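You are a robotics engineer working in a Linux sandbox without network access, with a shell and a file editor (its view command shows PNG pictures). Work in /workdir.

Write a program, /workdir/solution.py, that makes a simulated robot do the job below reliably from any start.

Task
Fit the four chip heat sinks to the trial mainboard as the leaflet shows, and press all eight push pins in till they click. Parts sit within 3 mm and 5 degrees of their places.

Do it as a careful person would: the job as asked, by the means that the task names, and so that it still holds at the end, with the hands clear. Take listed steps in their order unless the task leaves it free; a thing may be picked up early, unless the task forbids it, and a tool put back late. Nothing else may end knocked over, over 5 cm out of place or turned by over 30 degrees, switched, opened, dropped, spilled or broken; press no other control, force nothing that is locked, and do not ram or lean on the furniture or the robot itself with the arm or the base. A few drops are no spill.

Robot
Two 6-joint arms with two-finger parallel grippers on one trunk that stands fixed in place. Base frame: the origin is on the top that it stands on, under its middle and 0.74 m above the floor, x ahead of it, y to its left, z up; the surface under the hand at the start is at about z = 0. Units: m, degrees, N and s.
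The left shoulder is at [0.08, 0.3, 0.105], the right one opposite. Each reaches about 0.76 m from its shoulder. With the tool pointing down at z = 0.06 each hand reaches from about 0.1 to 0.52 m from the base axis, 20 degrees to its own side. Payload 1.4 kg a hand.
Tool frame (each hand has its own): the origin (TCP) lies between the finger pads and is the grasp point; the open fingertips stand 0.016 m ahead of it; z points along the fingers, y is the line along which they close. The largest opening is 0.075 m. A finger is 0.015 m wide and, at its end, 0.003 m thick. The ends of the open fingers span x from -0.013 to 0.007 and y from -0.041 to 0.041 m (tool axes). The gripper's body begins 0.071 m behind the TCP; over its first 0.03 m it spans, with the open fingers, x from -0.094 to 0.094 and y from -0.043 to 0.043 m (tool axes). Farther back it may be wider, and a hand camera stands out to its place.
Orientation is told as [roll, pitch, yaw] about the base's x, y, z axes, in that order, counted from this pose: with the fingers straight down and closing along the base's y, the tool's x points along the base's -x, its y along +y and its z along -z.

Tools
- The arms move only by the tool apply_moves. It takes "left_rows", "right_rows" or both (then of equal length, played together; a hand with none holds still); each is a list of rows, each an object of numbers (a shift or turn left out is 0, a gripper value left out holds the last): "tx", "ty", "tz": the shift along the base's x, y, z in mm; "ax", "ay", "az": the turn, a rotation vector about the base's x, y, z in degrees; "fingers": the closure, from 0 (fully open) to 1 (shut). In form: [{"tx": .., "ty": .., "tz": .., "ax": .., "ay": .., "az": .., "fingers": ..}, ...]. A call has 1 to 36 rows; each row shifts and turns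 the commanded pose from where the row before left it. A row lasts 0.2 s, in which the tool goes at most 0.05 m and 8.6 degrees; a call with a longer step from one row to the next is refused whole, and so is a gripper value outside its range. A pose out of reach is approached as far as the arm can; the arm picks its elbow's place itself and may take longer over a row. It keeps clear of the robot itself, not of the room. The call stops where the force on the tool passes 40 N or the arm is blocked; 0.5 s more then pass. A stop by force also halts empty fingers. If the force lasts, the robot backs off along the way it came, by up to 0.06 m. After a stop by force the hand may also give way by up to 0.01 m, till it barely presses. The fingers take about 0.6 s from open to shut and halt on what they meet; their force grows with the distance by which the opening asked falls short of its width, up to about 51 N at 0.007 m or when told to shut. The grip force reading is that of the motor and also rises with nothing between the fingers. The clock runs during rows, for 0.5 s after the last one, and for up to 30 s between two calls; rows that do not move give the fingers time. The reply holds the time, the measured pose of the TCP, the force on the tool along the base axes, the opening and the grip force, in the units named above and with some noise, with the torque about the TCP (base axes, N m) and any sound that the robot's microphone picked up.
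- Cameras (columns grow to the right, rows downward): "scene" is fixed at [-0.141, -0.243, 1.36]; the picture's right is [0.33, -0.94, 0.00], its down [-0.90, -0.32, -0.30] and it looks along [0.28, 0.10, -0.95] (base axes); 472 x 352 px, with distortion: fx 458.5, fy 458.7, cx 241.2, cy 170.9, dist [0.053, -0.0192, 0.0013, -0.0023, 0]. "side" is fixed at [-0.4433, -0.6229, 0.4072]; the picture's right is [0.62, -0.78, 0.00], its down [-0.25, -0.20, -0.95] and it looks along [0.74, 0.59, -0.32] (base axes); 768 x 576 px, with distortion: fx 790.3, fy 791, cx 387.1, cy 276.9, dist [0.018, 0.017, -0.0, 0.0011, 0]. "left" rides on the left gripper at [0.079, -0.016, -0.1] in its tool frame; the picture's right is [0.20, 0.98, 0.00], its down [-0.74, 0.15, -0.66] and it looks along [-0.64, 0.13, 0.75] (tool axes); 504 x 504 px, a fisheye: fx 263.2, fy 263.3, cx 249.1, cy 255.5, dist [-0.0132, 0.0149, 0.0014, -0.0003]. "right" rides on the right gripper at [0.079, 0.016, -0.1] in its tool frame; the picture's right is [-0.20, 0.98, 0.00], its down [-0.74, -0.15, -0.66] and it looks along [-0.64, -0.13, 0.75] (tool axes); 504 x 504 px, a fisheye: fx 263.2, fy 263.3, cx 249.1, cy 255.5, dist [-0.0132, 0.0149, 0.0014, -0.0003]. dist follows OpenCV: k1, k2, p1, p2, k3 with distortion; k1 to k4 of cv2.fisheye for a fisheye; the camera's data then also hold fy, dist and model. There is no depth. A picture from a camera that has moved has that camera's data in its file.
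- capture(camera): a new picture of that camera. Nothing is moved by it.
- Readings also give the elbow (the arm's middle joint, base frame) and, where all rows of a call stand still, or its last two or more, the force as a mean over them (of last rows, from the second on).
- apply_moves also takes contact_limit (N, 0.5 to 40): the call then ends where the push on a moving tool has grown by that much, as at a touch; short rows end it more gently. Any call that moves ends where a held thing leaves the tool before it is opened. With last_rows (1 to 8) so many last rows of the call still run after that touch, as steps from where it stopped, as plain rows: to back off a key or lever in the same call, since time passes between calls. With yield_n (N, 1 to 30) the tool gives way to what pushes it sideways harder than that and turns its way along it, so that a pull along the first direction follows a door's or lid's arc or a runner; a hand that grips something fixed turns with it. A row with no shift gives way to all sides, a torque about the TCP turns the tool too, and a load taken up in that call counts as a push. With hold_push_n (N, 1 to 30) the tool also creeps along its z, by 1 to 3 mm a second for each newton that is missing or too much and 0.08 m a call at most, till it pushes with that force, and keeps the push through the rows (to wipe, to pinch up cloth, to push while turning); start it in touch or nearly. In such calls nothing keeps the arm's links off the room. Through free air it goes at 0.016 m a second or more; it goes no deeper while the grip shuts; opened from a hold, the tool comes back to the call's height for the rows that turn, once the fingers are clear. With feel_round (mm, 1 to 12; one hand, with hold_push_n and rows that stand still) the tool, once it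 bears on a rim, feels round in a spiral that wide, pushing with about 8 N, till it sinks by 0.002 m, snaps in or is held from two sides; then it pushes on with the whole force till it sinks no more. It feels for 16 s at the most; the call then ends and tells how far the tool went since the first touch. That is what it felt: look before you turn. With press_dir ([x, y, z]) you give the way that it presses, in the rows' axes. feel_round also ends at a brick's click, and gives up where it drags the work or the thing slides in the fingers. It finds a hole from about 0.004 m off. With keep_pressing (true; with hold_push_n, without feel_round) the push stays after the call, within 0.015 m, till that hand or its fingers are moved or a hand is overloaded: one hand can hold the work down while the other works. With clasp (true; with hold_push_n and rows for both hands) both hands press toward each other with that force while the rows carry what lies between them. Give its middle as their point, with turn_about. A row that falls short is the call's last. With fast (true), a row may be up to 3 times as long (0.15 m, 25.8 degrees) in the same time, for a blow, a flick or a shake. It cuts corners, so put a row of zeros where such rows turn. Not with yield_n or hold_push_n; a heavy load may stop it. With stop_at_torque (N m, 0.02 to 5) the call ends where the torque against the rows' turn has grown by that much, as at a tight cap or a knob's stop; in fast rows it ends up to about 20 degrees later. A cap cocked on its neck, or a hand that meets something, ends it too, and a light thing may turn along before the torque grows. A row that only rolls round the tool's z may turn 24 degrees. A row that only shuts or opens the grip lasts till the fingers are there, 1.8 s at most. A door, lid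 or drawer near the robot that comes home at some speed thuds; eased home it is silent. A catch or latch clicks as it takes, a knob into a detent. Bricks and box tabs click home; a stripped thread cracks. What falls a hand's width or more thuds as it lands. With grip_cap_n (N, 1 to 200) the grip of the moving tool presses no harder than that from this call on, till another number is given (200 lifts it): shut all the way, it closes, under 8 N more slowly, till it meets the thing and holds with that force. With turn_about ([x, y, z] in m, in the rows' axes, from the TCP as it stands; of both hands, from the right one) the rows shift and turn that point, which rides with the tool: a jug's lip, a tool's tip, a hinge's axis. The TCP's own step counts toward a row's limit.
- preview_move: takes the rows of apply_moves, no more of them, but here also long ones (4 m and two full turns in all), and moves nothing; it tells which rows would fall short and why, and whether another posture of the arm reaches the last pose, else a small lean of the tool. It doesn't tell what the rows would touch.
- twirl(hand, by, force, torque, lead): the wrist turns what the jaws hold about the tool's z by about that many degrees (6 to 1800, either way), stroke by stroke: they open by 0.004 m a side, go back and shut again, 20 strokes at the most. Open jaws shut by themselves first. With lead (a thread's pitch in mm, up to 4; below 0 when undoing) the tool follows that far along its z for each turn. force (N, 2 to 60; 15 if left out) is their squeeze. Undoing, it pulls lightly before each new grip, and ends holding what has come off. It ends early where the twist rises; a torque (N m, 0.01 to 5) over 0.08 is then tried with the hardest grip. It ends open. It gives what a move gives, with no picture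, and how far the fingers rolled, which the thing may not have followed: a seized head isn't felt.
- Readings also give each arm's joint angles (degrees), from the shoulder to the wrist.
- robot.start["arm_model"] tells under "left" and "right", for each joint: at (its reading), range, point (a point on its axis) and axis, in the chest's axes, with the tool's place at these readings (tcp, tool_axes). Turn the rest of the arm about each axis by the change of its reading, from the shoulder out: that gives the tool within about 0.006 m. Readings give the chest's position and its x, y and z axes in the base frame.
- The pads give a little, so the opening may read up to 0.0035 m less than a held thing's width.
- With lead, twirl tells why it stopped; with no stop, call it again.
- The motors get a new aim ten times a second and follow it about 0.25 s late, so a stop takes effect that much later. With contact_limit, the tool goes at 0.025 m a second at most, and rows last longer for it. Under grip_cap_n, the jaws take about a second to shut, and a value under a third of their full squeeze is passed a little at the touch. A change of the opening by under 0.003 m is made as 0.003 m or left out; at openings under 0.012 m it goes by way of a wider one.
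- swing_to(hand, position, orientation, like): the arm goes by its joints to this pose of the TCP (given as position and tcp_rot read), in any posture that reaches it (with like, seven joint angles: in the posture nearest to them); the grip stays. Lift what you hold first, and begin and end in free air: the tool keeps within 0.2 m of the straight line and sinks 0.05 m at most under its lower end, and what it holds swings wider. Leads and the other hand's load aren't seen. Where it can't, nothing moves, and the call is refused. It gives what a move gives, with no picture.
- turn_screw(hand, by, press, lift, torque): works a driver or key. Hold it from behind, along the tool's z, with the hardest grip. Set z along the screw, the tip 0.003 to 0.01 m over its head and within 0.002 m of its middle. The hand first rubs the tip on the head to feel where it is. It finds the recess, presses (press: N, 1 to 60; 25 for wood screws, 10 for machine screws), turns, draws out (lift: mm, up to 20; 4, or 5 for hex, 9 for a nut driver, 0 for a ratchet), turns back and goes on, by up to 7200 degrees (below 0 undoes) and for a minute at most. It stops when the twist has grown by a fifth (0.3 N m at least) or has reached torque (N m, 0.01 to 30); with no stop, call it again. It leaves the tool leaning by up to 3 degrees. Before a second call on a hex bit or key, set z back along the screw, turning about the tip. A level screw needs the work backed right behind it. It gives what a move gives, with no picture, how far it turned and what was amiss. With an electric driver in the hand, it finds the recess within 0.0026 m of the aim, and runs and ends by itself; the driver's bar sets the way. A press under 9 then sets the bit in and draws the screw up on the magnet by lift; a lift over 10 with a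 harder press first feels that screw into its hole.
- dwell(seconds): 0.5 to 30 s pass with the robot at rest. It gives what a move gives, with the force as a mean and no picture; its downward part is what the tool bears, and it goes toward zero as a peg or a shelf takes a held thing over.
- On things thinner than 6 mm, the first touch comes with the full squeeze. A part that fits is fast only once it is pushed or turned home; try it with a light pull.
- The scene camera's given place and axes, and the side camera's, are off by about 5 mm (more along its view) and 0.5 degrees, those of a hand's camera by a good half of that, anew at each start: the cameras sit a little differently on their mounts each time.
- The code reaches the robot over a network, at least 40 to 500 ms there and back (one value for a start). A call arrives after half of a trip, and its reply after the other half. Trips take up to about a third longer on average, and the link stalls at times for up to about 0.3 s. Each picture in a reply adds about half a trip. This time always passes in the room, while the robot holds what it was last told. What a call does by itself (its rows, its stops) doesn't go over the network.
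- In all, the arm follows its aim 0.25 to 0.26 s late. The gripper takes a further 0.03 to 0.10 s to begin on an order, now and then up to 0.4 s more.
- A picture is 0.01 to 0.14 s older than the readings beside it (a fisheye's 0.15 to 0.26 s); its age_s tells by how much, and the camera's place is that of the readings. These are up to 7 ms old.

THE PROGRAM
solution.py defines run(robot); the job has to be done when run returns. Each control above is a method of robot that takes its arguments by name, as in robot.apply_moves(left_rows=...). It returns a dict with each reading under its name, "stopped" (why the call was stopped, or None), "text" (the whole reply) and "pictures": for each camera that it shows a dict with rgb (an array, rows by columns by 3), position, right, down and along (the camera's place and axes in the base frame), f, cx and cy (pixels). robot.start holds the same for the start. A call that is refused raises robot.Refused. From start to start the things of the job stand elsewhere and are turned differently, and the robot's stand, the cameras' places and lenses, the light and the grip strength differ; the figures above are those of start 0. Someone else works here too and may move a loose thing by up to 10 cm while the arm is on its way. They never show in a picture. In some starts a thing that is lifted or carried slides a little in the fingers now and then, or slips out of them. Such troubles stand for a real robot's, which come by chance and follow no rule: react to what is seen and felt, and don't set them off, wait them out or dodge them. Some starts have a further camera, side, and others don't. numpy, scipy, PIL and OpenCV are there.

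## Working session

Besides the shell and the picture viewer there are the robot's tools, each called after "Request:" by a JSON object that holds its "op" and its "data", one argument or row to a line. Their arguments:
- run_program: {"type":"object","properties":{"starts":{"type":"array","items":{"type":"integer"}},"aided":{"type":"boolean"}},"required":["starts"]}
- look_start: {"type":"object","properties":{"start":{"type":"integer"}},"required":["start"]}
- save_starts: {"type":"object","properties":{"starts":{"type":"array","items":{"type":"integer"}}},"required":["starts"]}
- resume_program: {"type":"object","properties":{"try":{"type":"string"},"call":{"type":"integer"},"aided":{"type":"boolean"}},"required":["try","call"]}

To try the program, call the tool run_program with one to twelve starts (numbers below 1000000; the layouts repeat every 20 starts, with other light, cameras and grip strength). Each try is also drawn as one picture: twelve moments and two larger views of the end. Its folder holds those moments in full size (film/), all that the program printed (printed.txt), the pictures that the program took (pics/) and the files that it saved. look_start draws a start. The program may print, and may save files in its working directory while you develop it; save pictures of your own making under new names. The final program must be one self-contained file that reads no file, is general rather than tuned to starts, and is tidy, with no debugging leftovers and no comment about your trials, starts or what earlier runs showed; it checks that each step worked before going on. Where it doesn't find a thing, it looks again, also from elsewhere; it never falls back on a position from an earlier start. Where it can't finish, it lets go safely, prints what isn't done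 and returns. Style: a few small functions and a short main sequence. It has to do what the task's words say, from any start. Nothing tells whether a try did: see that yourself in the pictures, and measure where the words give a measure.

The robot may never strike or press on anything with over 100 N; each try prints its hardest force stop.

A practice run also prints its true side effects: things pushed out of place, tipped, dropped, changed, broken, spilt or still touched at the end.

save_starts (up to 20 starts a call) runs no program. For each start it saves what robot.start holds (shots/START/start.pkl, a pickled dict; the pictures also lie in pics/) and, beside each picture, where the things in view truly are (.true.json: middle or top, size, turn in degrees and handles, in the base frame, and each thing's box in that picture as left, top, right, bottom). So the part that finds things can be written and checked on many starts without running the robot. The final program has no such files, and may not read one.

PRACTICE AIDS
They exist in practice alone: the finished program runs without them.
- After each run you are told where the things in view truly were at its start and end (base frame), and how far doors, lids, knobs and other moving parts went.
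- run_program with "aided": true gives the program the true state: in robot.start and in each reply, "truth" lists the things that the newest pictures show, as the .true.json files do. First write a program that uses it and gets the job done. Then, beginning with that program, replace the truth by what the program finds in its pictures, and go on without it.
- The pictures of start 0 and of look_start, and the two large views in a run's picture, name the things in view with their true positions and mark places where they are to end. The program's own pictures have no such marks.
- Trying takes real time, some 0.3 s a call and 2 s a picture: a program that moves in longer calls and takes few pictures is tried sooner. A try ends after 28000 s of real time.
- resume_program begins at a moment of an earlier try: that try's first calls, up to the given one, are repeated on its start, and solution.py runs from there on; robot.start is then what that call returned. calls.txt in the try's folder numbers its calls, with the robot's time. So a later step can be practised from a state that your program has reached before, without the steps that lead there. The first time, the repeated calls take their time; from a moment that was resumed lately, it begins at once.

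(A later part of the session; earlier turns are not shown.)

View /workdir/tmp/a.png

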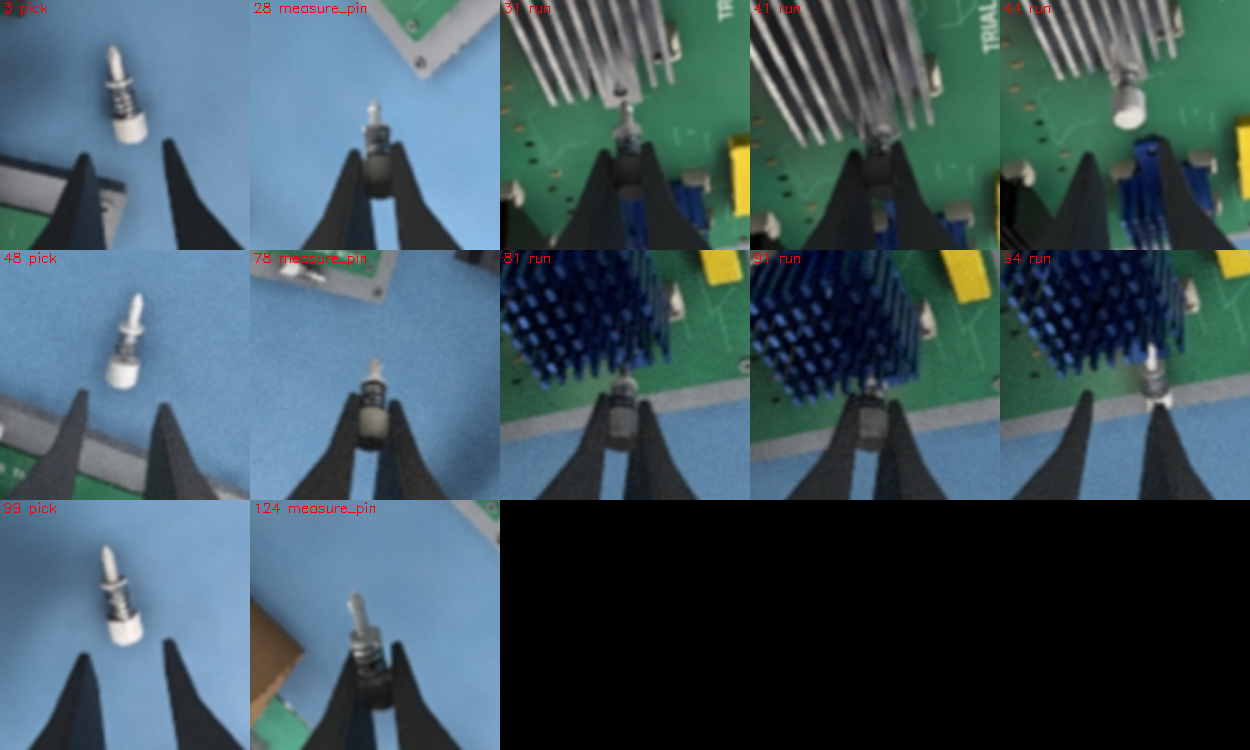

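```bash
cd /workdir && wc -l src/*.py && cat src/a_geometry.py src/b_pictures.py src/c_shapes.py
```

```text
   93 src/a_geometry.py
  122 src/b_pictures.py
  173 src/c_shapes.py
  176 src/d_arm.py
  200 src/e_bench.py
  113 src/f_calibrate.py
   97 src/g_find.py
  180 src/h_handle.py
   67 src/i_pins.py
 1221 total
"""Fits four chip heat sinks to a trial mainboard and presses in their eight push pins.

Poses are 4 x 4 matrices in the base frame; most functions also take stacks of them.
"""
import cv2
import numpy as np
from scipy import ndimage
from scipy.spatial.transform import Rotation

MM, DEG = 0.001, np.pi / 180
X, Y, Z = np.eye(3)
DOWN = np.diag([-1.0, 1.0, -1.0, 1.0])
SKEW = np.cross(np.eye(3), np.eye(3)[:, None]).reshape(3, 9)


def LOG(*a):
    print(*[round(float(x), 3) if isinstance(x, (float, np.floating)) else x for x in a], file=open("log.txt", "a"))


class Trouble(Exception):
    """A step did not work out."""


# ---------------------------------------------------------------- geometry

def shift(vector):
    m = np.tile(np.eye(4), np.shape(vector)[:-1] + (1, 1))
    m[..., :3, 3] = vector
    return m


def spin(vector):
    """The turn by a rotation vector."""
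    vector = np.asarray(vector, float)
    angle = norm(vector)[..., None, None] + 1e-12
    k = (vector @ SKEW).reshape(vector.shape + (3,)) / angle
    m = shift(0 * vector)
    m[..., :3, :3] += np.sin(angle) * k + (1 - np.cos(angle)) * k @ k
    return m


def twist(x):
    return shift(x[..., :3]) @ spin(x[..., 3:6])


def frame(position, axes):
    m = shift(position)
    m[:3, :3] = Rotation.from_matrix(np.transpose(axes)).as_matrix()
    return m


def flat(x, y, yaw, z=0.0):
    return shift([x, y, z]) @ spin(yaw * Z)


def carry(m, points):
    return np.asarray(points) @ np.swapaxes(m[..., :3, :3], -1, -2) + m[..., None, :3, 3]


def between(a, b):
    """Shift and rotation vector that lead from pose a to pose b."""
    turn = b[..., :3, :3] @ np.swapaxes(a[..., :3, :3], -1, -2)
    vector = Rotation.from_matrix(turn.reshape(-1, 3, 3)).as_rotvec().reshape(turn.shape[:-1])
    return np.concatenate([b[..., :3, 3] - a[..., :3, 3], vector], -1)


def blend(a, b, part):
    step = np.multiply.outer(part, between(a, b))
    return shift(a[:3, 3]) @ twist(step) @ shift(-a[:3, 3]) @ a


def norm(v):
    return np.linalg.norm(v, axis=-1)


def unit(v):
    return v / (norm(v)[..., None] + 1e-12)


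def inv(m):
    return np.linalg.inv(m)


def grid(*values):
    """All combinations of the values, one a row."""
    return np.stack(np.meshgrid(*values, indexing="ij"), -1).reshape(-1, len(values))


def linearise(f, x):
    y = f(x)
    return y, np.array([(f(x + 1e-5 * e) - y) / 1e-5 for e in np.eye(len(x))]).T


# ---------------------------------------------------------------- pictures

class View:
    """A picture with its lens and the pose of its camera."""

    def __init__(self, picture, place=None):
        self.lens = picture
        self.rgb = cv2.GaussianBlur(picture["rgb"].astype(np.float32), (0, 0), 0.6)
        self.place = camera_pose(picture) if place is None else place
        rows, columns = self.rgb.shape[:2]
        self.open = np.zeros((rows, columns), np.uint8)
        self.open[4:-4, 4:-4] = 1
        if picture["model"] == "fisheye":
            self.open &= cv2.circle(0 * self.open, (columns // 2, rows // 2), int(0.545 * columns), 1, -1)

    def project(self, points):
        x, y, z = np.moveaxis((points - self.place[:3, 3]) @ self.place[:3, :3], -1, 0)
        lens, k = self.lens, self.lens["dist"]
        if lens["model"] == "fisheye":
            r = np.hypot(x, y) + 1e-12
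            t = np.arctan2(r, z)
            s = t * np.polyval([k[3], k[2], k[1], k[0], 1], np.minimum(t * t, 2)) / r
            u, v = x * s, y * s
        else:
            x, y = x / z, y / z
            r = x * x + y * y
            s = np.polyval([k[4], k[1], k[0], 1], np.minimum(r, 2))
            u = x * s + 2 * k[2] * x * y + k[3] * (r + 2 * x * x)
            v = y * s + 2 * k[3] * x * y + k[2] * (r + 2 * y * y)
        return np.stack([lens["f"] * u + lens["cx"], lens["fy"] * v + lens["cy"]], -1)

    def sample(self, uv, image=None):
        image = self.rgb if image is None else image
        return cv2.remap(image, uv.astype(np.float32), None, cv2.INTER_LINEAR)

    def shows(self, uv):
        u, v = np.moveaxis(np.clip(uv, 0, np.array(self.open.shape[::-1]) - 1).astype(int), -1, 0)
        return self.open[v, u] > 0

    def hide(self, points):
        """Leaves out the part of the picture that a convex body covers."""
        cv2.fillConvexPoly(self.open, cv2.convexHull(self.project(points).round().astype(np.int32)), 0)


def camera_pose(picture):
    return frame(picture["position"], [picture["right"], picture["down"], picture["along"]])


def edge(a, b, outward, colour, n):
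    """n rows of point, tangent, outward direction and the step in colour from outside to inside."""
    a, b = np.array(a, float), np.array(b, float)
    points = a + (np.arange(n)[:, None] + 0.5) / n * (b - a)
    return np.c_[points, np.tile(np.r_[unit(b - a), outward, colour], (n, 1))]


def rectangle(centre, size, colour, n, part=0.9):
    half = np.r_[size, 0] / 2
    return np.vstack([edge(centre + half * (s * o - part * t), centre + half * (s * o + part * t), s * o, colour, n)
                      for o, t in ((X, Y), (Y, X)) for s in (-1, 1)])


def circle(centre, radius, colour, n=8):
    angle = np.arange(n) * 2 * np.pi / n
    out = np.c_[np.cos(angle), np.sin(angle), 0 * angle]
    return np.c_[centre + radius * out, np.cross(Z, out), out, np.tile(colour, (n, 1))]


def find_edges(view, edges, place, reach):
    """Searches across each expected edge; gives the pixels found, the normals and which are real."""
    points = carry(place, edges[:, :3])
    uv = view.project(points)
    along, out = (view.project(points + 1e-4 * edges[:, k:k + 3] @ place[:3, :3].T) - uv for k in (3, 6))
    along = unit(along)
    normal = along[:, ::-1] * [1, -1]
    normal *= np.sign((normal * out).sum(1))[:, None]
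    steps = np.arange(-reach - 1, reach + 1.1, 0.5)
    line = uv[:, None] + steps[:, None] * normal[:, None]
    colours = sum(view.sample(line + k * along[:, None]) for k in (-1, 0, 1)) / 3
    profile = (colours * edges[:, None, 9:12]).sum(2)
    fall = (profile[:, :-2] - profile[:, 2:]) / (colours.mean((1, 2))[:, None] + 20)
    fall *= view.shows(line[:, 1:-1])
    k = (fall * (1 - 0.5 * (steps[1:-1] / reach) ** 2))[:, 1:-1].argmax(1) + 1
    a, b, c = (fall[np.arange(len(k)), k + d] for d in (-1, 0, 1))
    offset = steps[k + 1] + 0.5 * np.clip(0.5 * (a - c) / np.minimum(a - 2 * b + c, -1e-6), -1, 1)
    return uv + offset[:, None] * normal, normal, b > 0.03


def fit(views, edges, place, spread, reaches):
    """Finds the x for which a shape at place(x) lies on the edges in the views.

    edges(view, pose) gives the shape's edges, spread how far x may lie from zero, reaches the
    pixels searched in each round. Gives x, the share of the edges that were found, and x's covariance.
    """
    x, prior = np.zeros(len(spread)), np.diag(np.array(spread, float) ** -2)
    for reach in reaches:
        seen, expected = [], 0
        for view in views:
            rows = edges(view, place(x))
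            uv, normal, real = find_edges(view, rows, place(x), reach)
            shown = view.shows(view.project(carry(place(x), rows[:, :3])))
            seen.append((view, rows[real & shown, :3], uv[real & shown], normal[real & shown]))
            expected += max(shown.sum(), len(rows) / 3)

        def misses(x):
            m = place(x)
            return np.concatenate([((v.project(carry(m, p)) - uv) * n).sum(1) for v, p, uv, n in seen])

        for scale in (0.6, 0.3, 0.15):
            r, j = linearise(misses, x)
            weighted = j.T / (1 + (r / (scale * reach + 0.1)) ** 2) / 0.5 ** 2
            x = x - np.linalg.solve(weighted @ j + prior, weighted @ r + prior @ x)
    return x, (np.abs(misses(x)) < 0.8).sum() / expected, inv(weighted @ j + prior)


def fit_camera(views, edges, place, spread, reaches):
    """Fits a shape that stands still in the views; gives its pose in the camera, the share found and the covariance."""
    camera = views[0].place
    local = inv(camera) @ place
    x, share, covariance = fit(views, edges, lambda x: camera @ twist(x) @ local, np.repeat(spread, 3), reaches)
    return twist(x) @ local, share, covariance


# ---------------------------------------------------------------- shapes

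CARRIER_TOP, BOARD_TOP, CHIP_TOP = 7.1 * MM, 10.6 * MM, 13.2 * MM
BOARD_SIZE, CARRIER_SIZE = np.array([0.17, 0.24]), np.array([0.2, 0.27])
SINKS = {  # in the leaflet's order: seat on the board, one of the two holes, body
    "black": np.array([[40, 58, 0], [-9, 38, 0], [50, 50, 26]]) * MM,
    "gold": np.array([[42, -60, 0], [4, 33, 0], [40, 40, 18]]) * MM,
    "blue": np.array([[-42, 64, 0], [-2, 31, 0], [36, 36, 24]]) * MM,
    "silver": np.array([[-40, -54, 0], [0, 42, 0], [34, 58, 16]]) * MM,
}
EAR = np.array([12, 19, 2.5]) * MM
TINTS = {"pin": [1.3, -0.35, -0.35], "black": [0, -0.5, -0.5], "gold": [0.7, 0, -0.7], "blue": [-0.6, -0.6, 0.4], "silver": [1, 0, -0.6]}
HEAD, POINT = 4.5 * MM, 27.5 * MM  # a pin's ends, from the middle of its head
TIP = 15.5 * MM
FINGER = np.array([  # cross-sections: z, least x, thickness
    [15.5, -8, 2.8], [8, -15.5, 4.1], [0, -23, 5.5], [-12, -34, 7.6], [-30, -53, 15], [-52, -90, 24], [-60, -94, 24]]) * MM
FINGER_FACE = 6 * MM
PINCH = np.array([-2, 0, 11.3]) * MM  # where the fingertips hold a pin's head


def box(foot, size):
    return foot + grid([-0.5, 0.5], [-0.5, 0.5], [0, 1]) * size


def all_over(parts):
    """The corners of convex bodies and the points halfway between them."""
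    return np.unique(np.vstack([(part[:, None] + part).reshape(-1, 3) / 2 for part in parts]).round(4), axis=0)


def board_parts():
    parts = [box(0, [*CARRIER_SIZE, CARRIER_TOP]), box(0, [*BOARD_SIZE, BOARD_TOP]),
             box([-0.0774, 0.05, 0], [0.01, 0.051, 0.02]), box([0.078, 0, 0], [0.01, 0.021, 0.022])]
    for foot, hole, body in SINKS.values():
        parts += [box(foot, [*body[:2] - 6 * MM, CHIP_TOP])] + [box(foot + s * hole, [0.01, 0.01, CHIP_TOP]) for s in (1, -1)]
        for way in grid([-1, 1], [-1, 1], [0]):
            for wall in (np.array([4, 11, 22]) * MM, np.array([11, 4, 22]) * MM):
                parts.append(box(foot + way * (body / 2 + 4.5 * MM - wall / 2), wall))
    return parts


def board_edges(view, place):
    rows = [rectangle(Z * BOARD_TOP, BOARD_SIZE, [-0.7, 1, -0.3], 24),
            rectangle(Z * CARRIER_TOP, CARRIER_SIZE + 0.3 * MM, [0.8, 0, -0.6], 12)]
    for seat, hole, body in SINKS.values():
        seat = seat + CHIP_TOP * Z
        rows.append(rectangle(seat, body[:2] - 13.5 * MM, [0.33, 0.33, 0.33], 4, 0.8))
        rows += [circle(seat + s * hole, 2 * MM, [-0.5, -0.5, 0]) for s in (1, -1)]
    return np.vstack(rows)


def finger_edges(view, place):
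    corners = np.array([[6, 0, 15.2], [6, 2.8, 15.2], [6, 7.55, -12], [6, 23.35, -50]]) * MM + Y * view.gap / 2
    rows = []
    for side in (1, -1):
        a, b, c, d = corners * [1, side, 1]
        rows += [edge(0.7 * a + 0.3 * b, 0.3 * a + 0.7 * b, Z, [-0.33] * 3, 3),
                 edge(b, c, side * Y, [-0.33] * 3, 14)[1:-1], edge(c, d, side * Y, [-0.33] * 3, 14)[1:-1]]
    return np.vstack(rows)


def hand_parts(gap):
    """The gripper as convex bodies, each given by its corners in the tool frame."""
    parts = []
    for side in (1, -1):
        cuts = [grid([x, FINGER_FACE], side * (gap / 2 + np.array([0, thick])), [z]) for z, x, thick in FINGER]
        parts += [np.vstack(pair) for pair in zip(cuts, cuts[1:])]
    return parts + [grid([-0.094, 0.008], [-0.046, 0.046], [-0.06, -0.1]),
                    grid([-0.076, -0.012], [-0.032, 0.032], [-0.1, -0.22])]


def eye_of(view, place):
    return inv(place)[:3] @ view.place[:, 3]


class Sink:
    """A heat sink. Its frame lies in the middle of its underside, with y along the ears."""
    sure, play = 0.25, np.r_[4 * MM, 4 * MM, 2 * MM, np.radians([0.3, 0.3, 8])]

    def __init__(self, kind, place=None):
        self.kind, self.place = kind, place
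        seat, hole, self.body = SINKS[kind]
        self.seat = shift(seat + CHIP_TOP * Z)
        self.holes, self.widths = [hole, -hole], self.body[:2]
        self.blocks = [(0 * Z, self.body)] + [(s * (hole - 3.5 * MM * Y), EAR) for s in (1, -1)]
        self.parts = [box(*block) for block in self.blocks]

    def edges(self, view, place):
        eye, rows = eye_of(view, place), []
        for foot, size in self.blocks:
            outline = rectangle(foot, size[:2], TINTS[self.kind], 6, 0.8)
            outline[:, 2] = size[2] * (((eye - outline[:, :3]) * outline[:, 6:9]).sum(1) < 0)
            rows.append(outline[(size is self.body) | (np.abs(outline[:, 1]) > self.body[1] / 2 + MM)])
        rows = np.vstack(rows + [circle(hole + EAR * Z, 2 * MM, [-0.4] * 3) for hole in self.holes])
        rays = rows[:, None, :3] + unit(eye - rows[:, :3])[:, None] * np.arange(2, 40, 2)[:, None] * MM
        return rows[~(np.abs(rays - self.body * Z / 2) < self.body / 2).all(-1).any(-1)]

    def marks(self):
        """Pairs of points, one on the part and one beside it, in groups that all have to show."""
        rims = [rectangle(foot + size * Z, size[:2], Z, 3, 0.8) for foot, size in self.blocks]
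        ears = np.vstack(rims[1:])
        return [(rim[:, :3] - width * rim[:, 6:9], rim[:, :3] + width * rim[:, 6:9])
                for rim, width in ((rims[0], 5 * MM), (ears[np.abs(ears[:, 1]) > self.body[1] / 2 + MM], 3 * MM))]

    def guesses(self, spot):
        tried = grid(*[np.arange(-12, 13, 4) * MM] * 2, [0], [0], [0], np.arange(0, 180, 7.5) * DEG)
        return shift(spot) @ twist(tried)

    def grasps(self):
        """Tool poses in the part's own frame, with the opening for each and a mark for its hold."""
        yaw, tilt, spare = grid(np.radians([0, 90, 180, 270]), np.radians([-30, -20, -10, 0, 10, 20, 30, 38]), [7, 14]).T
        tips = shift(np.outer(5 * MM + 4 * MM * np.abs(tilt), Z)) @ spin(np.outer(yaw, Z)) @ spin(np.outer(-tilt, Y))
        over_ears = np.abs(np.cos(yaw)) > 0.5
        return tips @ DOWN @ shift(-TIP * Z), self.body[1 * over_ears] + spare * MM, -np.abs(tilt) - 0.3 * over_ears - 0.8 * (spare < 9)

    def lying(self):
        """The pose in which the held part is laid on the table, but for its place and heading."""
        return np.eye(4)

    def rest(self):
        """The pose in which the part is taken: upright, and not under the table."""
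        x, y, z = self.place[:3, 3]
        return flat(x, y, np.arctan2(self.place[1, 0], self.place[0, 0]), z * (z > 4 * MM))


class Pin:
    """A push pin. Its frame lies in the middle of its head, with z toward its point."""
    kind, sure, play, widths = "pin", 0.55, np.r_[[3 * MM] * 3, [10 * DEG] * 3], np.array([10 * MM])
    parts = [box(z * MM * Z, np.array(size) * MM) for z, size in ((-4.5, [9, 9, 9]), (4.5, [7, 7, 12]), (16.5, [3, 3, 11]))]

    def __init__(self, place=None):
        self.place = place

    def edges(self, view, place, white=TINTS["pin"]):
        eye = eye_of(view, place)
        side = unit(np.cross(Z, eye))
        rows = [edge(MM * (a * Z + s * ra * side), MM * (b * Z + s * rb * side), s * side, white, n)
                for s in (1, -1) for a, ra, b, rb, n in ((-4, 5, 4, 5, 5), (18, 1.6, 24.5, 1.6, 5), (24.5, 1.6, 27, 0.7, 1))]
        rim = circle(-HEAD * Z, 5 * MM, white, 24)
        rim = rim[rim[:, 6:9] @ unit(eye * [1, 1, 0]) * np.sign(eye[2]) > 0.4]
        rim[:, 6:9] -= Z
        return np.vstack(rows + [rim, edge(0.027 * Z - 0.3 * MM * side, 0.027 * Z + 0.3 * MM * side, Z, white, 2)])

    def held_edges(self, view, place):
        """In the fingers' shade the pin is not bright, but it is still less blue than the table."""
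        return self.edges(view, place, [0.9, 0, -0.9])[[*range(5, 11), *range(16, 22), *range(-11, 0)]]

    def marks(self):
        head = np.array([[1, 0, 0.5], [1, 0, -0.5], [-1, 0, 0.5], [-1, 0, -0.5], [0, 0, -1.1], [0, 0, 1.1]]) * MM
        shaft = grid([-1, 1], [0], [8, 12, 15.5, 19, 22, 25]) * MM
        return [(2.5 * head, 7.5 * head), (shaft * [0, 0, 1], shaft * [5.5, 0, 1])]

    def guesses(self, spot):
        tried = grid(*[[-1.5 * MM, 1.5 * MM]] * 2, [4 * MM, 8 * MM], [0], [0], np.arange(0, 360, 7.5) * DEG)
        return (shift(spot) @ twist(tried)[:, None] @ spin(np.radians([[80], [97], [115]]) * X)).reshape(-1, 4, 4)

    def grasps(self):
        """Tool poses in the part's own frame, with the opening for each and a mark for its hold."""
        angle, roll, depth, gap = grid(np.radians([-115, -100, -85, -70, -55, 45, 55, 70, 85, 100, 115]),
                                       np.radians([-36, -24, -12, 0, 12, 24, 36]), [0, 1.2, 2.4], [15, 20]).T
        poses = spin(np.outer(roll + np.pi * (angle < 0), Z)) @ spin(np.outer(-angle, Y)) @ shift(np.outer(depth, -MM * Z) - PINCH)
        return poses, gap * MM, -np.abs(roll) - 0.7 * np.abs(np.abs(angle) - 80 * DEG) - 0.4 * depth - 0.6 * (gap < 18)

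    def lying(self):
        """The pose in which the held part is laid on the table, but for its place and heading."""
        x, y, z = self.held[2, :3]
        pitch = min(85 * DEG, np.arccos(z) + 35 * DEG)
        return shift(max(5.2 * MM, 0.03 * np.cos(pitch)) * Z) @ spin((np.pi - pitch) * Y) @ spin(-np.arctan2(y, x) * Z)

    def rest(self):
        """The pose in which the part is taken: with its x upward, and not under the table."""
        axis = self.place[:3, 2]
        side = unit(np.cross(axis, Z))
        return frame(np.maximum(self.place[:3, 3], [-1, -1, 5.2 * MM]), [np.cross(side, axis), side, axis])
```

```bash
cd /workdir && cat src/d_arm.py src/e_bench.py
```

```text
# ---------------------------------------------------------------- arms

JOINTS = [0, 1, 3, 4, 5, 6]
BACKLASH = np.array([0.15, 0.03, 0.02, 0.02, 0.08, 0.05]) * DEG
SAG = np.array([0, 0.045, 0.16, 0.16, 0.4, 0]) * DEG
LEAD = np.array([[-0.2, -0.85, -0.6, -0.25, -0.4, -0.35], [0.2, 0.25, 0.5, 0.5, 0.3, 0.3]]) * DEG
SCATTER = np.array([0.1, 0.16, 0.2, 0.16, 0.14, 0.15]) * DEG
JOINT_SETS = grid(*[[0, 1]] * 6)
STILL = [{"tx": 0.0}]


class Arm:
    """One arm. Its q are the true angles of the links, which differ from those of the motors."""

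    def __init__(self, robot, hand):
        model, chest = robot.start["arm_model"][hand], np.array(robot.start["chest position"])
        self.robot, self.hand = robot, hand
        self.side = 1 if hand == "left" else -1
        self.zero = np.radians(model["at"])[JOINTS]
        self.limits = np.radians(model["range"])[JOINTS].T
        self.pivots = np.array(model["point"])[JOINTS] + chest
        self.axes = unit(np.array(model["axis"])[JOINTS])
        self.zero_tool = frame(model["tcp"] + chest, model["tool_axes"])
        self.load = None
        self.errors = np.zeros(24)  # six each: joint offsets, joint sag, camera mount, base
        self.lead, self.slack, self.motors = LEAD.copy(), np.zeros(6), self.zero
        self.read(robot.start)
        self.aim = self.told
        self.given_mount = inv(self.told) @ camera_pose(robot.start["pictures"][hand])

    def chain(self, q):
        """The tool's pose, its Jacobian and the places of the joints."""
        m, pivots, axes = self.base, [], []
        turns = shift(self.pivots) @ spin((q - self.zero)[..., None] * self.axes) @ shift(-self.pivots)
        for k in range(6):
            m = m @ turns[..., k, :, :]
            pivots.append(m[..., :3, :3] @ self.pivots[k] + m[..., :3, 3])
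            axes.append(m[..., :3, :3] @ self.axes[k])
        m, pivots, axes = m @ self.zero_tool, np.stack(pivots, -2), np.stack(axes, -2)
        jacobian = np.concatenate([np.cross(axes, m[..., None, :3, 3] - pivots), axes], -1)
        return m, np.swapaxes(jacobian, -1, -2), pivots

    def solve(self, goal, near=None):
        """Joint angles for tool poses; NaN where there are none."""
        q = np.zeros(goal.shape[:-2] + (6,)) + (self.zero if near is None else near)
        if near is None:
            out = goal[..., :3, 3] - self.pivots[0]
            q[..., 0] = self.axes[0, 2] * np.arctan2(out[..., 1], out[..., 0])
        for _ in range(18):
            tool, j, _ = self.chain(q)
            miss, jt = between(tool, goal), np.swapaxes(j, -1, -2)
            if norm(miss).max() < 1e-6:
                break
            step = np.linalg.solve(jt @ j + 1e-5 * np.eye(6), jt @ miss[..., None])[..., 0]
            q += step / np.maximum(1, np.abs(step).max(-1, keepdims=True) / 0.5)
        return np.where(norm(miss)[..., None] < 1e-4, q, np.nan)

    def bend(self, q):
        """By how much the links stand off their motors: fixed offsets and the sag under their weight."""
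        tool, j, p = self.chain(q)
        centres = np.stack([(p[..., 1, :] + p[..., 2, :]) / 2, (p[..., 2, :] + p[..., 3, :]) / 2, p[..., 4, :],
                            (tool @ [-0.044, 0, -0.09, 1])[..., :3]], -2)
        weights = 9.81 * np.array([1, 1, 0.45, 0.9]) * (np.arange(6)[:, None] <= [1, 2, 3, 5])
        levers = weights @ centres - weights.sum(1)[:, None] * p
        torque = j[..., 4, :] * levers[..., 0] - j[..., 3, :] * levers[..., 1]
        return self.errors[:6] + (SAG + self.errors[6:12]) * torque

    def margin(self, q):
        """How far the motors stay from the ends of their ranges."""
        motors = q - self.errors[:6]
        return np.nan_to_num(np.minimum(motors - self.limits[0], self.limits[1] - motors).min(-1), nan=-1)

    @property
    def q(self):
        return self.motors - self.slack + self.bend(self.motors)

    @property
    def tool(self):
        return self.chain(self.q)[0]

    @property
    def mount(self):
        return self.given_mount @ twist(self.errors[12:18])

    @property
    def base(self):
        return shift(self.pivots[0]) @ twist(self.errors[18:]) @ shift(-self.pivots[0])

    def body(self, gap):
        """Points all over the gripper and its camera, in the tool frame."""
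        return all_over(hand_parts(gap) + [self.mount[:3, 3] + grid(*[[-0.02, 0.02]] * 3)])

    def laden(self):
        """The same for the gripper as it stands, with what it holds."""
        held = all_over(carry(self.load.held, self.load.parts)) if self.load else np.zeros((0, 3))
        return np.vstack([self.body(self.gap), held])

    def read(self, reply):
        turn = Rotation.from_euler("xyz", reply[self.hand + "_tcp_rot"], degrees=True)
        self.told = shift(reply[self.hand + "_position"]) @ spin(turn.as_rotvec()) @ DOWN
        rounded = np.radians(reply[self.hand + "_joint angles"])[JOINTS]
        motors = self.solve(self.base @ self.told, rounded)
        motors = motors if np.abs(motors - rounded).max() < DEG else rounded
        self.slack = np.clip(self.slack + motors - self.motors, -BACKLASH, BACKLASH)
        self.motors, self.gap, self.reply = motors, reply[self.hand + "_finger_gap"], reply

    def play(self, rows, **options):
        for k in range(0, len(rows), 36):
            self.read(self.robot.apply_moves(**{self.hand + "_rows": rows[k:k + 36]}, **options))
            if self.reply["stopped"] or "out of reach" in self.reply["text"]:
                self.aim = self.told
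                return False
        return True

    def follow(self, path, rest=2, **options):
        """Moves through joint angles, aiming ahead of each joint by what its friction will hold back."""
        path = np.vstack([self.q, path])
        moves = np.diff(path, axis=0)
        ways = np.sign(moves) * (np.abs(moves) > 1e-6) * (np.ptp(path, axis=0) > 0.03 * DEG)
        lead = np.where(ways == 0, self.lead.mean(0) + self.slack,
                        np.where(ways > 0, self.lead[1] + BACKLASH, self.lead[0] - BACKLASH))
        aims = path[1:] - self.bend(path[1:] - self.errors[:6]) + lead
        rows = []
        for aim in inv(self.base) @ self.chain(np.clip(aims, *self.limits))[0]:
            step = between(self.aim, aim) / np.repeat([MM, DEG], 3)
            n = int(max(norm(step[:3]) / 48, norm(step[3:]) / 8.4)) + 1
            rows += [dict(zip(("tx", "ty", "tz", "ax", "ay", "az"), (step / n).tolist()))] * n
            self.aim = aim
        before, done = self.motors, self.play(rows + STILL * rest, **options)
        for k in np.flatnonzero((done and not options) & (ways[-1] * (self.motors - before) > 0.25 * DEG)):
            way = int(ways[-1, k] > 0)
            self.lead[way, k] += 0.2 * np.clip(aims[-1, k] - self.motors[k] - self.lead[way, k], -0.4 * DEG, 0.4 * DEG)
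        return done

    def glide(self, goal, pace=8 * MM, **options):
        """Moves the tool along a straight line."""
        step = between(self.tool, goal)
        n = int(max(norm(step[:3]) / pace, norm(step[3:]) / (3 * DEG))) + 1
        path = self.solve(blend(self.tool, goal, np.arange(1, n + 1) / n), self.q)
        if self.margin(path).min() < -0.5 * DEG:
            raise Trouble(f"the {self.hand} arm cannot go straight there")
        return self.follow(path, **options)

    def settle(self, goal, point=TIP * Z, within=0.5 * MM, tries=8):
        """Brings a point of the tool exactly to its place, moving as few joints as will do."""
        owed = np.zeros(6)
        for _ in range(tries):
            tool, j, _ = self.chain(self.q)
            miss = between(tool @ shift(point), goal @ shift(point)) * [1, 1, 1, 0.03, 0.03, 0.03]
            if norm(miss[:3]) < within and norm(miss[3:]) < 1.5 * within:
                return True
            j = np.vstack([j[:3] + np.cross(j[3:].T, tool[:3, :3] @ point).T, 0.03 * j[3:]]) * JOINT_SETS[:, None]
            steps = np.linalg.pinv(j) @ miss
            cost = norm((j @ steps[..., None])[..., 0] - miss) ** 2 + 0.5 * ((j * SCATTER) ** 2).sum((1, 2))
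            step = steps[1 + cost[1:].argmin()]
            aim = self.q + step + 0.5 * owed * (owed * step > 1e-9)
            self.follow([aim])
            owed = np.clip(aim - self.q, -0.5 * DEG, 0.5 * DEG)
        return False

    def grip(self, gap, force=200):
        self.play([{"fingers": float(np.clip(1 - gap / 0.075, 0, 1))}] + STILL, grip_cap_n=force)

    def look(self):
        view = View(self.robot.capture(camera=self.hand)["pictures"][self.hand], self.tool @ self.mount)
        view.gap, view.arm, view.motors, view.slack = self.gap, self, self.motors, self.slack
        return view


def hide_fingers(view):
    tool = view.place @ inv(view.arm.mount)
    for part in hand_parts(view.gap):
        view.hide(carry(tool, part + 0.7 * MM * np.sign(part - part.mean(0))))
    return view


# ---------------------------------------------------------------- the bench

CELL, CORNER, CELLS = MM, np.array([-0.1, -0.8]), (880, 1600)
GROUND = np.c_[CORNER + CELL * grid(*map(np.arange, CELLS)), np.zeros(np.prod(CELLS))].reshape(CELLS + (3,))
WIDTHS = np.array([1, 2, 4, 10]) * MM
SHELF = np.array([0.5, 0.41])  # x and z of its lower front edge, at their least
RANDOM = np.random.default_rng(0)
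PARKED = np.array([-75, 0, 88, 75, 90, 0]) * DEG


def cell(points):
    return np.clip(np.rint((points[..., :2] - CORNER) / CELL).astype(int), 0, np.array(CELLS) - 1)


def at(chart, points):
    return chart[tuple(np.moveaxis(cell(points), -1, 0))]


def disc(radius):
    return cv2.getStructuringElement(cv2.MORPH_ELLIPSE, (2 * round(radius / CELL) + 1,) * 2)


def depth_in(mask):
    return cv2.distanceTransform(mask.astype(np.uint8), cv2.DIST_L2, 5) * CELL


def grown(mask, radius):
    return depth_in(~mask) <= radius


def opened(mask, radius):
    return grown(depth_in(mask) > radius, radius)


def blurred(chart, cells):
    return cv2.GaussianBlur(chart.astype(np.float32), (0, 0), cells)


def paint(bodies):
    """The chart of the heights of convex bodies."""
    chart = np.zeros(CELLS, np.float32)
    for body in sorted(bodies, key=lambda body: body[:, 2].max()):
        cv2.fillConvexPoly(chart, cv2.convexHull(cell(body)[:, ::-1].astype(np.int32)), float(body[:, 2].max()))
    return chart


def from_above(view, height):
    """The colour of every cell at some height, and its distance from the camera (9 where it is hidden)."""
    coarse = np.s_[2::5, 2::5]
    points = GROUND[coarse] + np.broadcast_to(height, CELLS)[coarse][..., None] * Z
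    uv, distance = (cv2.resize(chart.astype(np.float32), CELLS[::-1])
                    for chart in (view.project(points), norm(points - view.place[:3, 3])))
    return view.sample(uv) + 1, np.where(view.sample(uv, view.open), distance, 9)


def is_mat(rgb):
    r, g, b = np.moveaxis(rgb, -1, 0)
    return (b > 1.17 * r) & (g > 1.08 * r) & (b > 1.05 * g) & (b < 1.6 * g) & (b > 55)


def is_green(rgb):
    r, g, b = np.moveaxis(rgb, -1, 0)
    return (g > 1.25 * r) & (g > 1.12 * b)


def is_brown(rgb):
    r, g, b = np.moveaxis(rgb, -1, 0)
    return (r > 1.1 * g) & (g > 1.15 * b)


class Bench:
    """The robot's arms and what it knows of the table."""

    def __init__(self, robot):
        self.robot = robot
        self.arms = [Arm(robot, hand) for hand in ("left", "right")]
        self.board, self.things, self.sightings = None, [], []
        self.bare, self.cartons = np.zeros(CELLS, bool), np.zeros(CELLS, bool)
        self.relief = np.clip(2.7 * (GROUND[..., 0] - 0.45), 0.095, 0.3)

    def overview(self):
        view = View(self.robot.capture(camera="scene")["pictures"]["scene"])
        self.note_ground(view, 8 * MM)
        return view

    def note_ground(self, view, doubt=2 * MM):
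        rgb, distance = from_above(view, 0)
        self.bare |= depth_in(is_mat(rgb) & (distance < 2 * view.place[2, 3])) > doubt
        rgb, distance = from_above(view, 0.09)
        self.cartons |= opened(is_brown(rgb) & (distance < 2), 0.05)

    def draw_relief(self):
        """Heights of what stands about: low things, cartons, and the leaflet that leans back from its foot."""
        board = paint(carry(self.board, board_parts()))
        labels = ndimage.label(self.bare)[0]
        known = grown(board > 0, 0.012) | grown(paint(self.bodies()) > 0, 0.007)
        taken = opened((labels != np.bincount(labels[self.bare]).argmax()) & ~known, 0.004)
        large = ndimage.binary_dilation(opened(taken, 0.05), iterations=32, mask=taken)
        depth = np.arange(CELLS[0])[:, None]
        behind = depth - np.maximum.accumulate(depth * ~(large & (GROUND[..., 0] > self.board[0, 3])))
        self.relief = np.clip(2.8 * CELL * behind, 0.03, 0.3) * taken + board
        self.relief[large & (grown(self.cartons, 0.035) | (GROUND[..., 0] < self.board[0, 3] + 0.04))] = 0.095

    def missing(self):
        kinds = [thing.kind for thing in self.things]
        return [kind for kind in TINTS if kinds.count(kind) < (8 if kind == "pin" else 1)]

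    def bodies(self, but=None):
        return [part for thing in self.things if thing is not but for part in carry(thing.place, thing.parts)]

    def heights(self, arm, but=None, widths=WIDTHS, other_q=PARKED):
        """Charts of how high the arm has to stay, one for each width of room at its sides."""
        chart = np.maximum(paint(self.bodies(but)), self.relief, dtype=np.float32)
        tool, _, pivots = self.other(arm).chain(other_q)
        links = cell(np.vstack([pivots, carry(tool, [-0.094 * X, 0.09 * X])]))[:, ::-1].astype(np.int32)
        cv2.polylines(chart, [links], False, 0.5, round(0.13 / CELL))
        for centre, height in ((np.zeros(2), 1.0), (arm.pivots[0], 0.16)):
            cv2.circle(chart, cell(centre)[::-1].tolist(), round(0.05 / CELL), height, -1)
        return {width: cv2.dilate(chart, disc(width)) for width in widths}

    def other(self, arm):
        return self.arms[arm is self.arms[0]]

    def travel(self, arm, goal):
        """Goes through free air to the joint angles, bending the way till it has room enough."""
        charts = {width: np.maximum(chart, 0.026) for width, chart in self.heights(arm, None, WIDTHS[-1:], self.other(arm).q).items()}
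        body = arm.laden()
        ends = np.array([arm.q, goal])
        end_rooms, end_places = headroom(arm, ends, body, charts)[0], arm.chain(ends)[0][:, :3, 3]
        for attempt in range(300):
            if attempt % 60 == 0:
                ways = np.linspace(arm.q, goal, 5) + bends(8) * np.linspace(0, attempt / 60, 8)[:, None, None]
            routes = np.concatenate([np.linspace(ways[:, k], ways[:, k + 1], 12, axis=1) for k in range(4)], 1)
            gone = norm(arm.chain(routes)[0][..., None, :3, 3] - end_places)
            lack = np.minimum(0.025, (end_rooms + 0.15 * gone).min(-1)) - headroom(arm, routes, body, charts)[0]
            best = (np.maximum(0, lack).mean(1) + MM * norm(np.diff(ways, axis=1)).sum(1)).argmin()
            stops = ways[best]
            if lack[best].max() < (4 + 3 * (attempt // 60)) * MM:
                break
            ways = np.vstack([stops[None], stops + bends(8)])
        else:
            raise Trouble(f"the {arm.hand} arm finds no free way")
        route = np.vstack([np.linspace(a, b, int(norm(b - a) / (7 * DEG)) + 2)[1:] for a, b in zip(stops, stops[1:])])
        if not arm.follow(np.vstack([route[:-1], 0.3 * route[-2] + 0.7 * goal, goal])):
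            raise Trouble(f"the {arm.hand} arm was stopped on its way")

    def park(self, arm, turned=1.0):
        goal = PARKED * [turned, 1, 1, 1, 1, 1]
        if np.abs(arm.q - goal).max() > 3 * DEG:
            self.travel(arm, goal)

    def postures(self, arm):
        """Many free postures with the hand low over the table."""
        low, high = np.radians([[-120, -25, 25, 10, 55, -110], [120, 65, 125, 84, 125, 110]])
        q = RANDOM.uniform(low, high, (20000, 6))
        tool = arm.chain(q)[0]
        q = q[(tool[:, 2, 3] > 0.06) & (tool[:, 2, 3] < 0.2) & (tool[:, 2, 2] < -0.7) & (tool[:, 0, 3] > 0.05)]
        return q[headroom(arm, q, arm.laden(), self.heights(arm, None, WIDTHS[-1:]))[0] > 0.025]

    def free_room(self):
        """A chart of how far the table is bare round each cell."""
        return depth_in(self.bare & (np.maximum(self.relief, paint(self.bodies())) == 0))

    def viewpoints(self, arm, points):
        """Free postures, and for each the camera's distance from those of the points that it sees well."""
        q = self.postures(arm)
        cameras = arm.chain(q)[0] @ arm.mount
        rays = carry(inv(cameras), points)
        seen = (unit(rays) @ [0, -0.42, 0.91] > 0.82) & (unit(rays)[..., 1] < -0.12)
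        steep = unit(cameras[:, None, :3, 3] - points)[..., 2] > 0.6
        return q, np.where(seen & steep, norm(rays), 9.0)


def headroom(arm, q, body, charts):
    """For each of the charts, how far the points of the body, carried by the tool, stay above everything."""
    tool, _, pivots = arm.chain(np.nan_to_num(q))
    points = np.concatenate([carry(tool, body), pivots[..., 4:5, :] + grid(*[[-0.03, 0.03]] * 3)], -2)
    cells, spare = tuple(np.moveaxis(cell(points), -1, 0)), np.r_[np.maximum(0, 0.3 * (TIP - body[:, 2])), np.ones(8)]
    rooms = [(points[..., 2] - chart[cells] - np.minimum(spare, width)).min(-1) for width, chart in charts.items()]
    hand, upper_arm = points[..., :-8, :][..., body[:, 2] < -0.055, :] - pivots[..., 1:2, :], pivots[..., 2:3, :] - pivots[..., 1:2, :]
    along = np.clip((hand * upper_arm).sum(-1) / norm(upper_arm) ** 2, 0, 1)
    limits = np.min([norm(hand - along[..., None] * upper_arm).min(-1) - 0.055,
                     (SHELF - pivots[..., 3:5, ::2]).max(-1).min(-1) - 0.05, arm.margin(q) - DEG], 0)
    return np.where(limits > 0, rooms, np.minimum(rooms, 0) + limits - 0.03)


def bends(count):
    """Random changes to the three inner stops of a way."""
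    where = RANDOM.uniform(-0.5, 1, (count, 5, 1)).clip(0) * np.array([0, 1, 1, 1, 0])[:, None]
    return where * RANDOM.uniform(0.2, 1, (count, 1, 1)) * np.radians(RANDOM.normal([0, -8, 0, 0, 0, 0], [12, 20, 25, 20, 12, 15], (count, 1, 6)))


def in_turn(start, postures):
    """The postures, each followed by the nearest one left."""
    postures = list(postures)
    while postures:
        start = postures.pop(np.argmin([np.abs(q - start).max() for q in postures]))
        yield start
```

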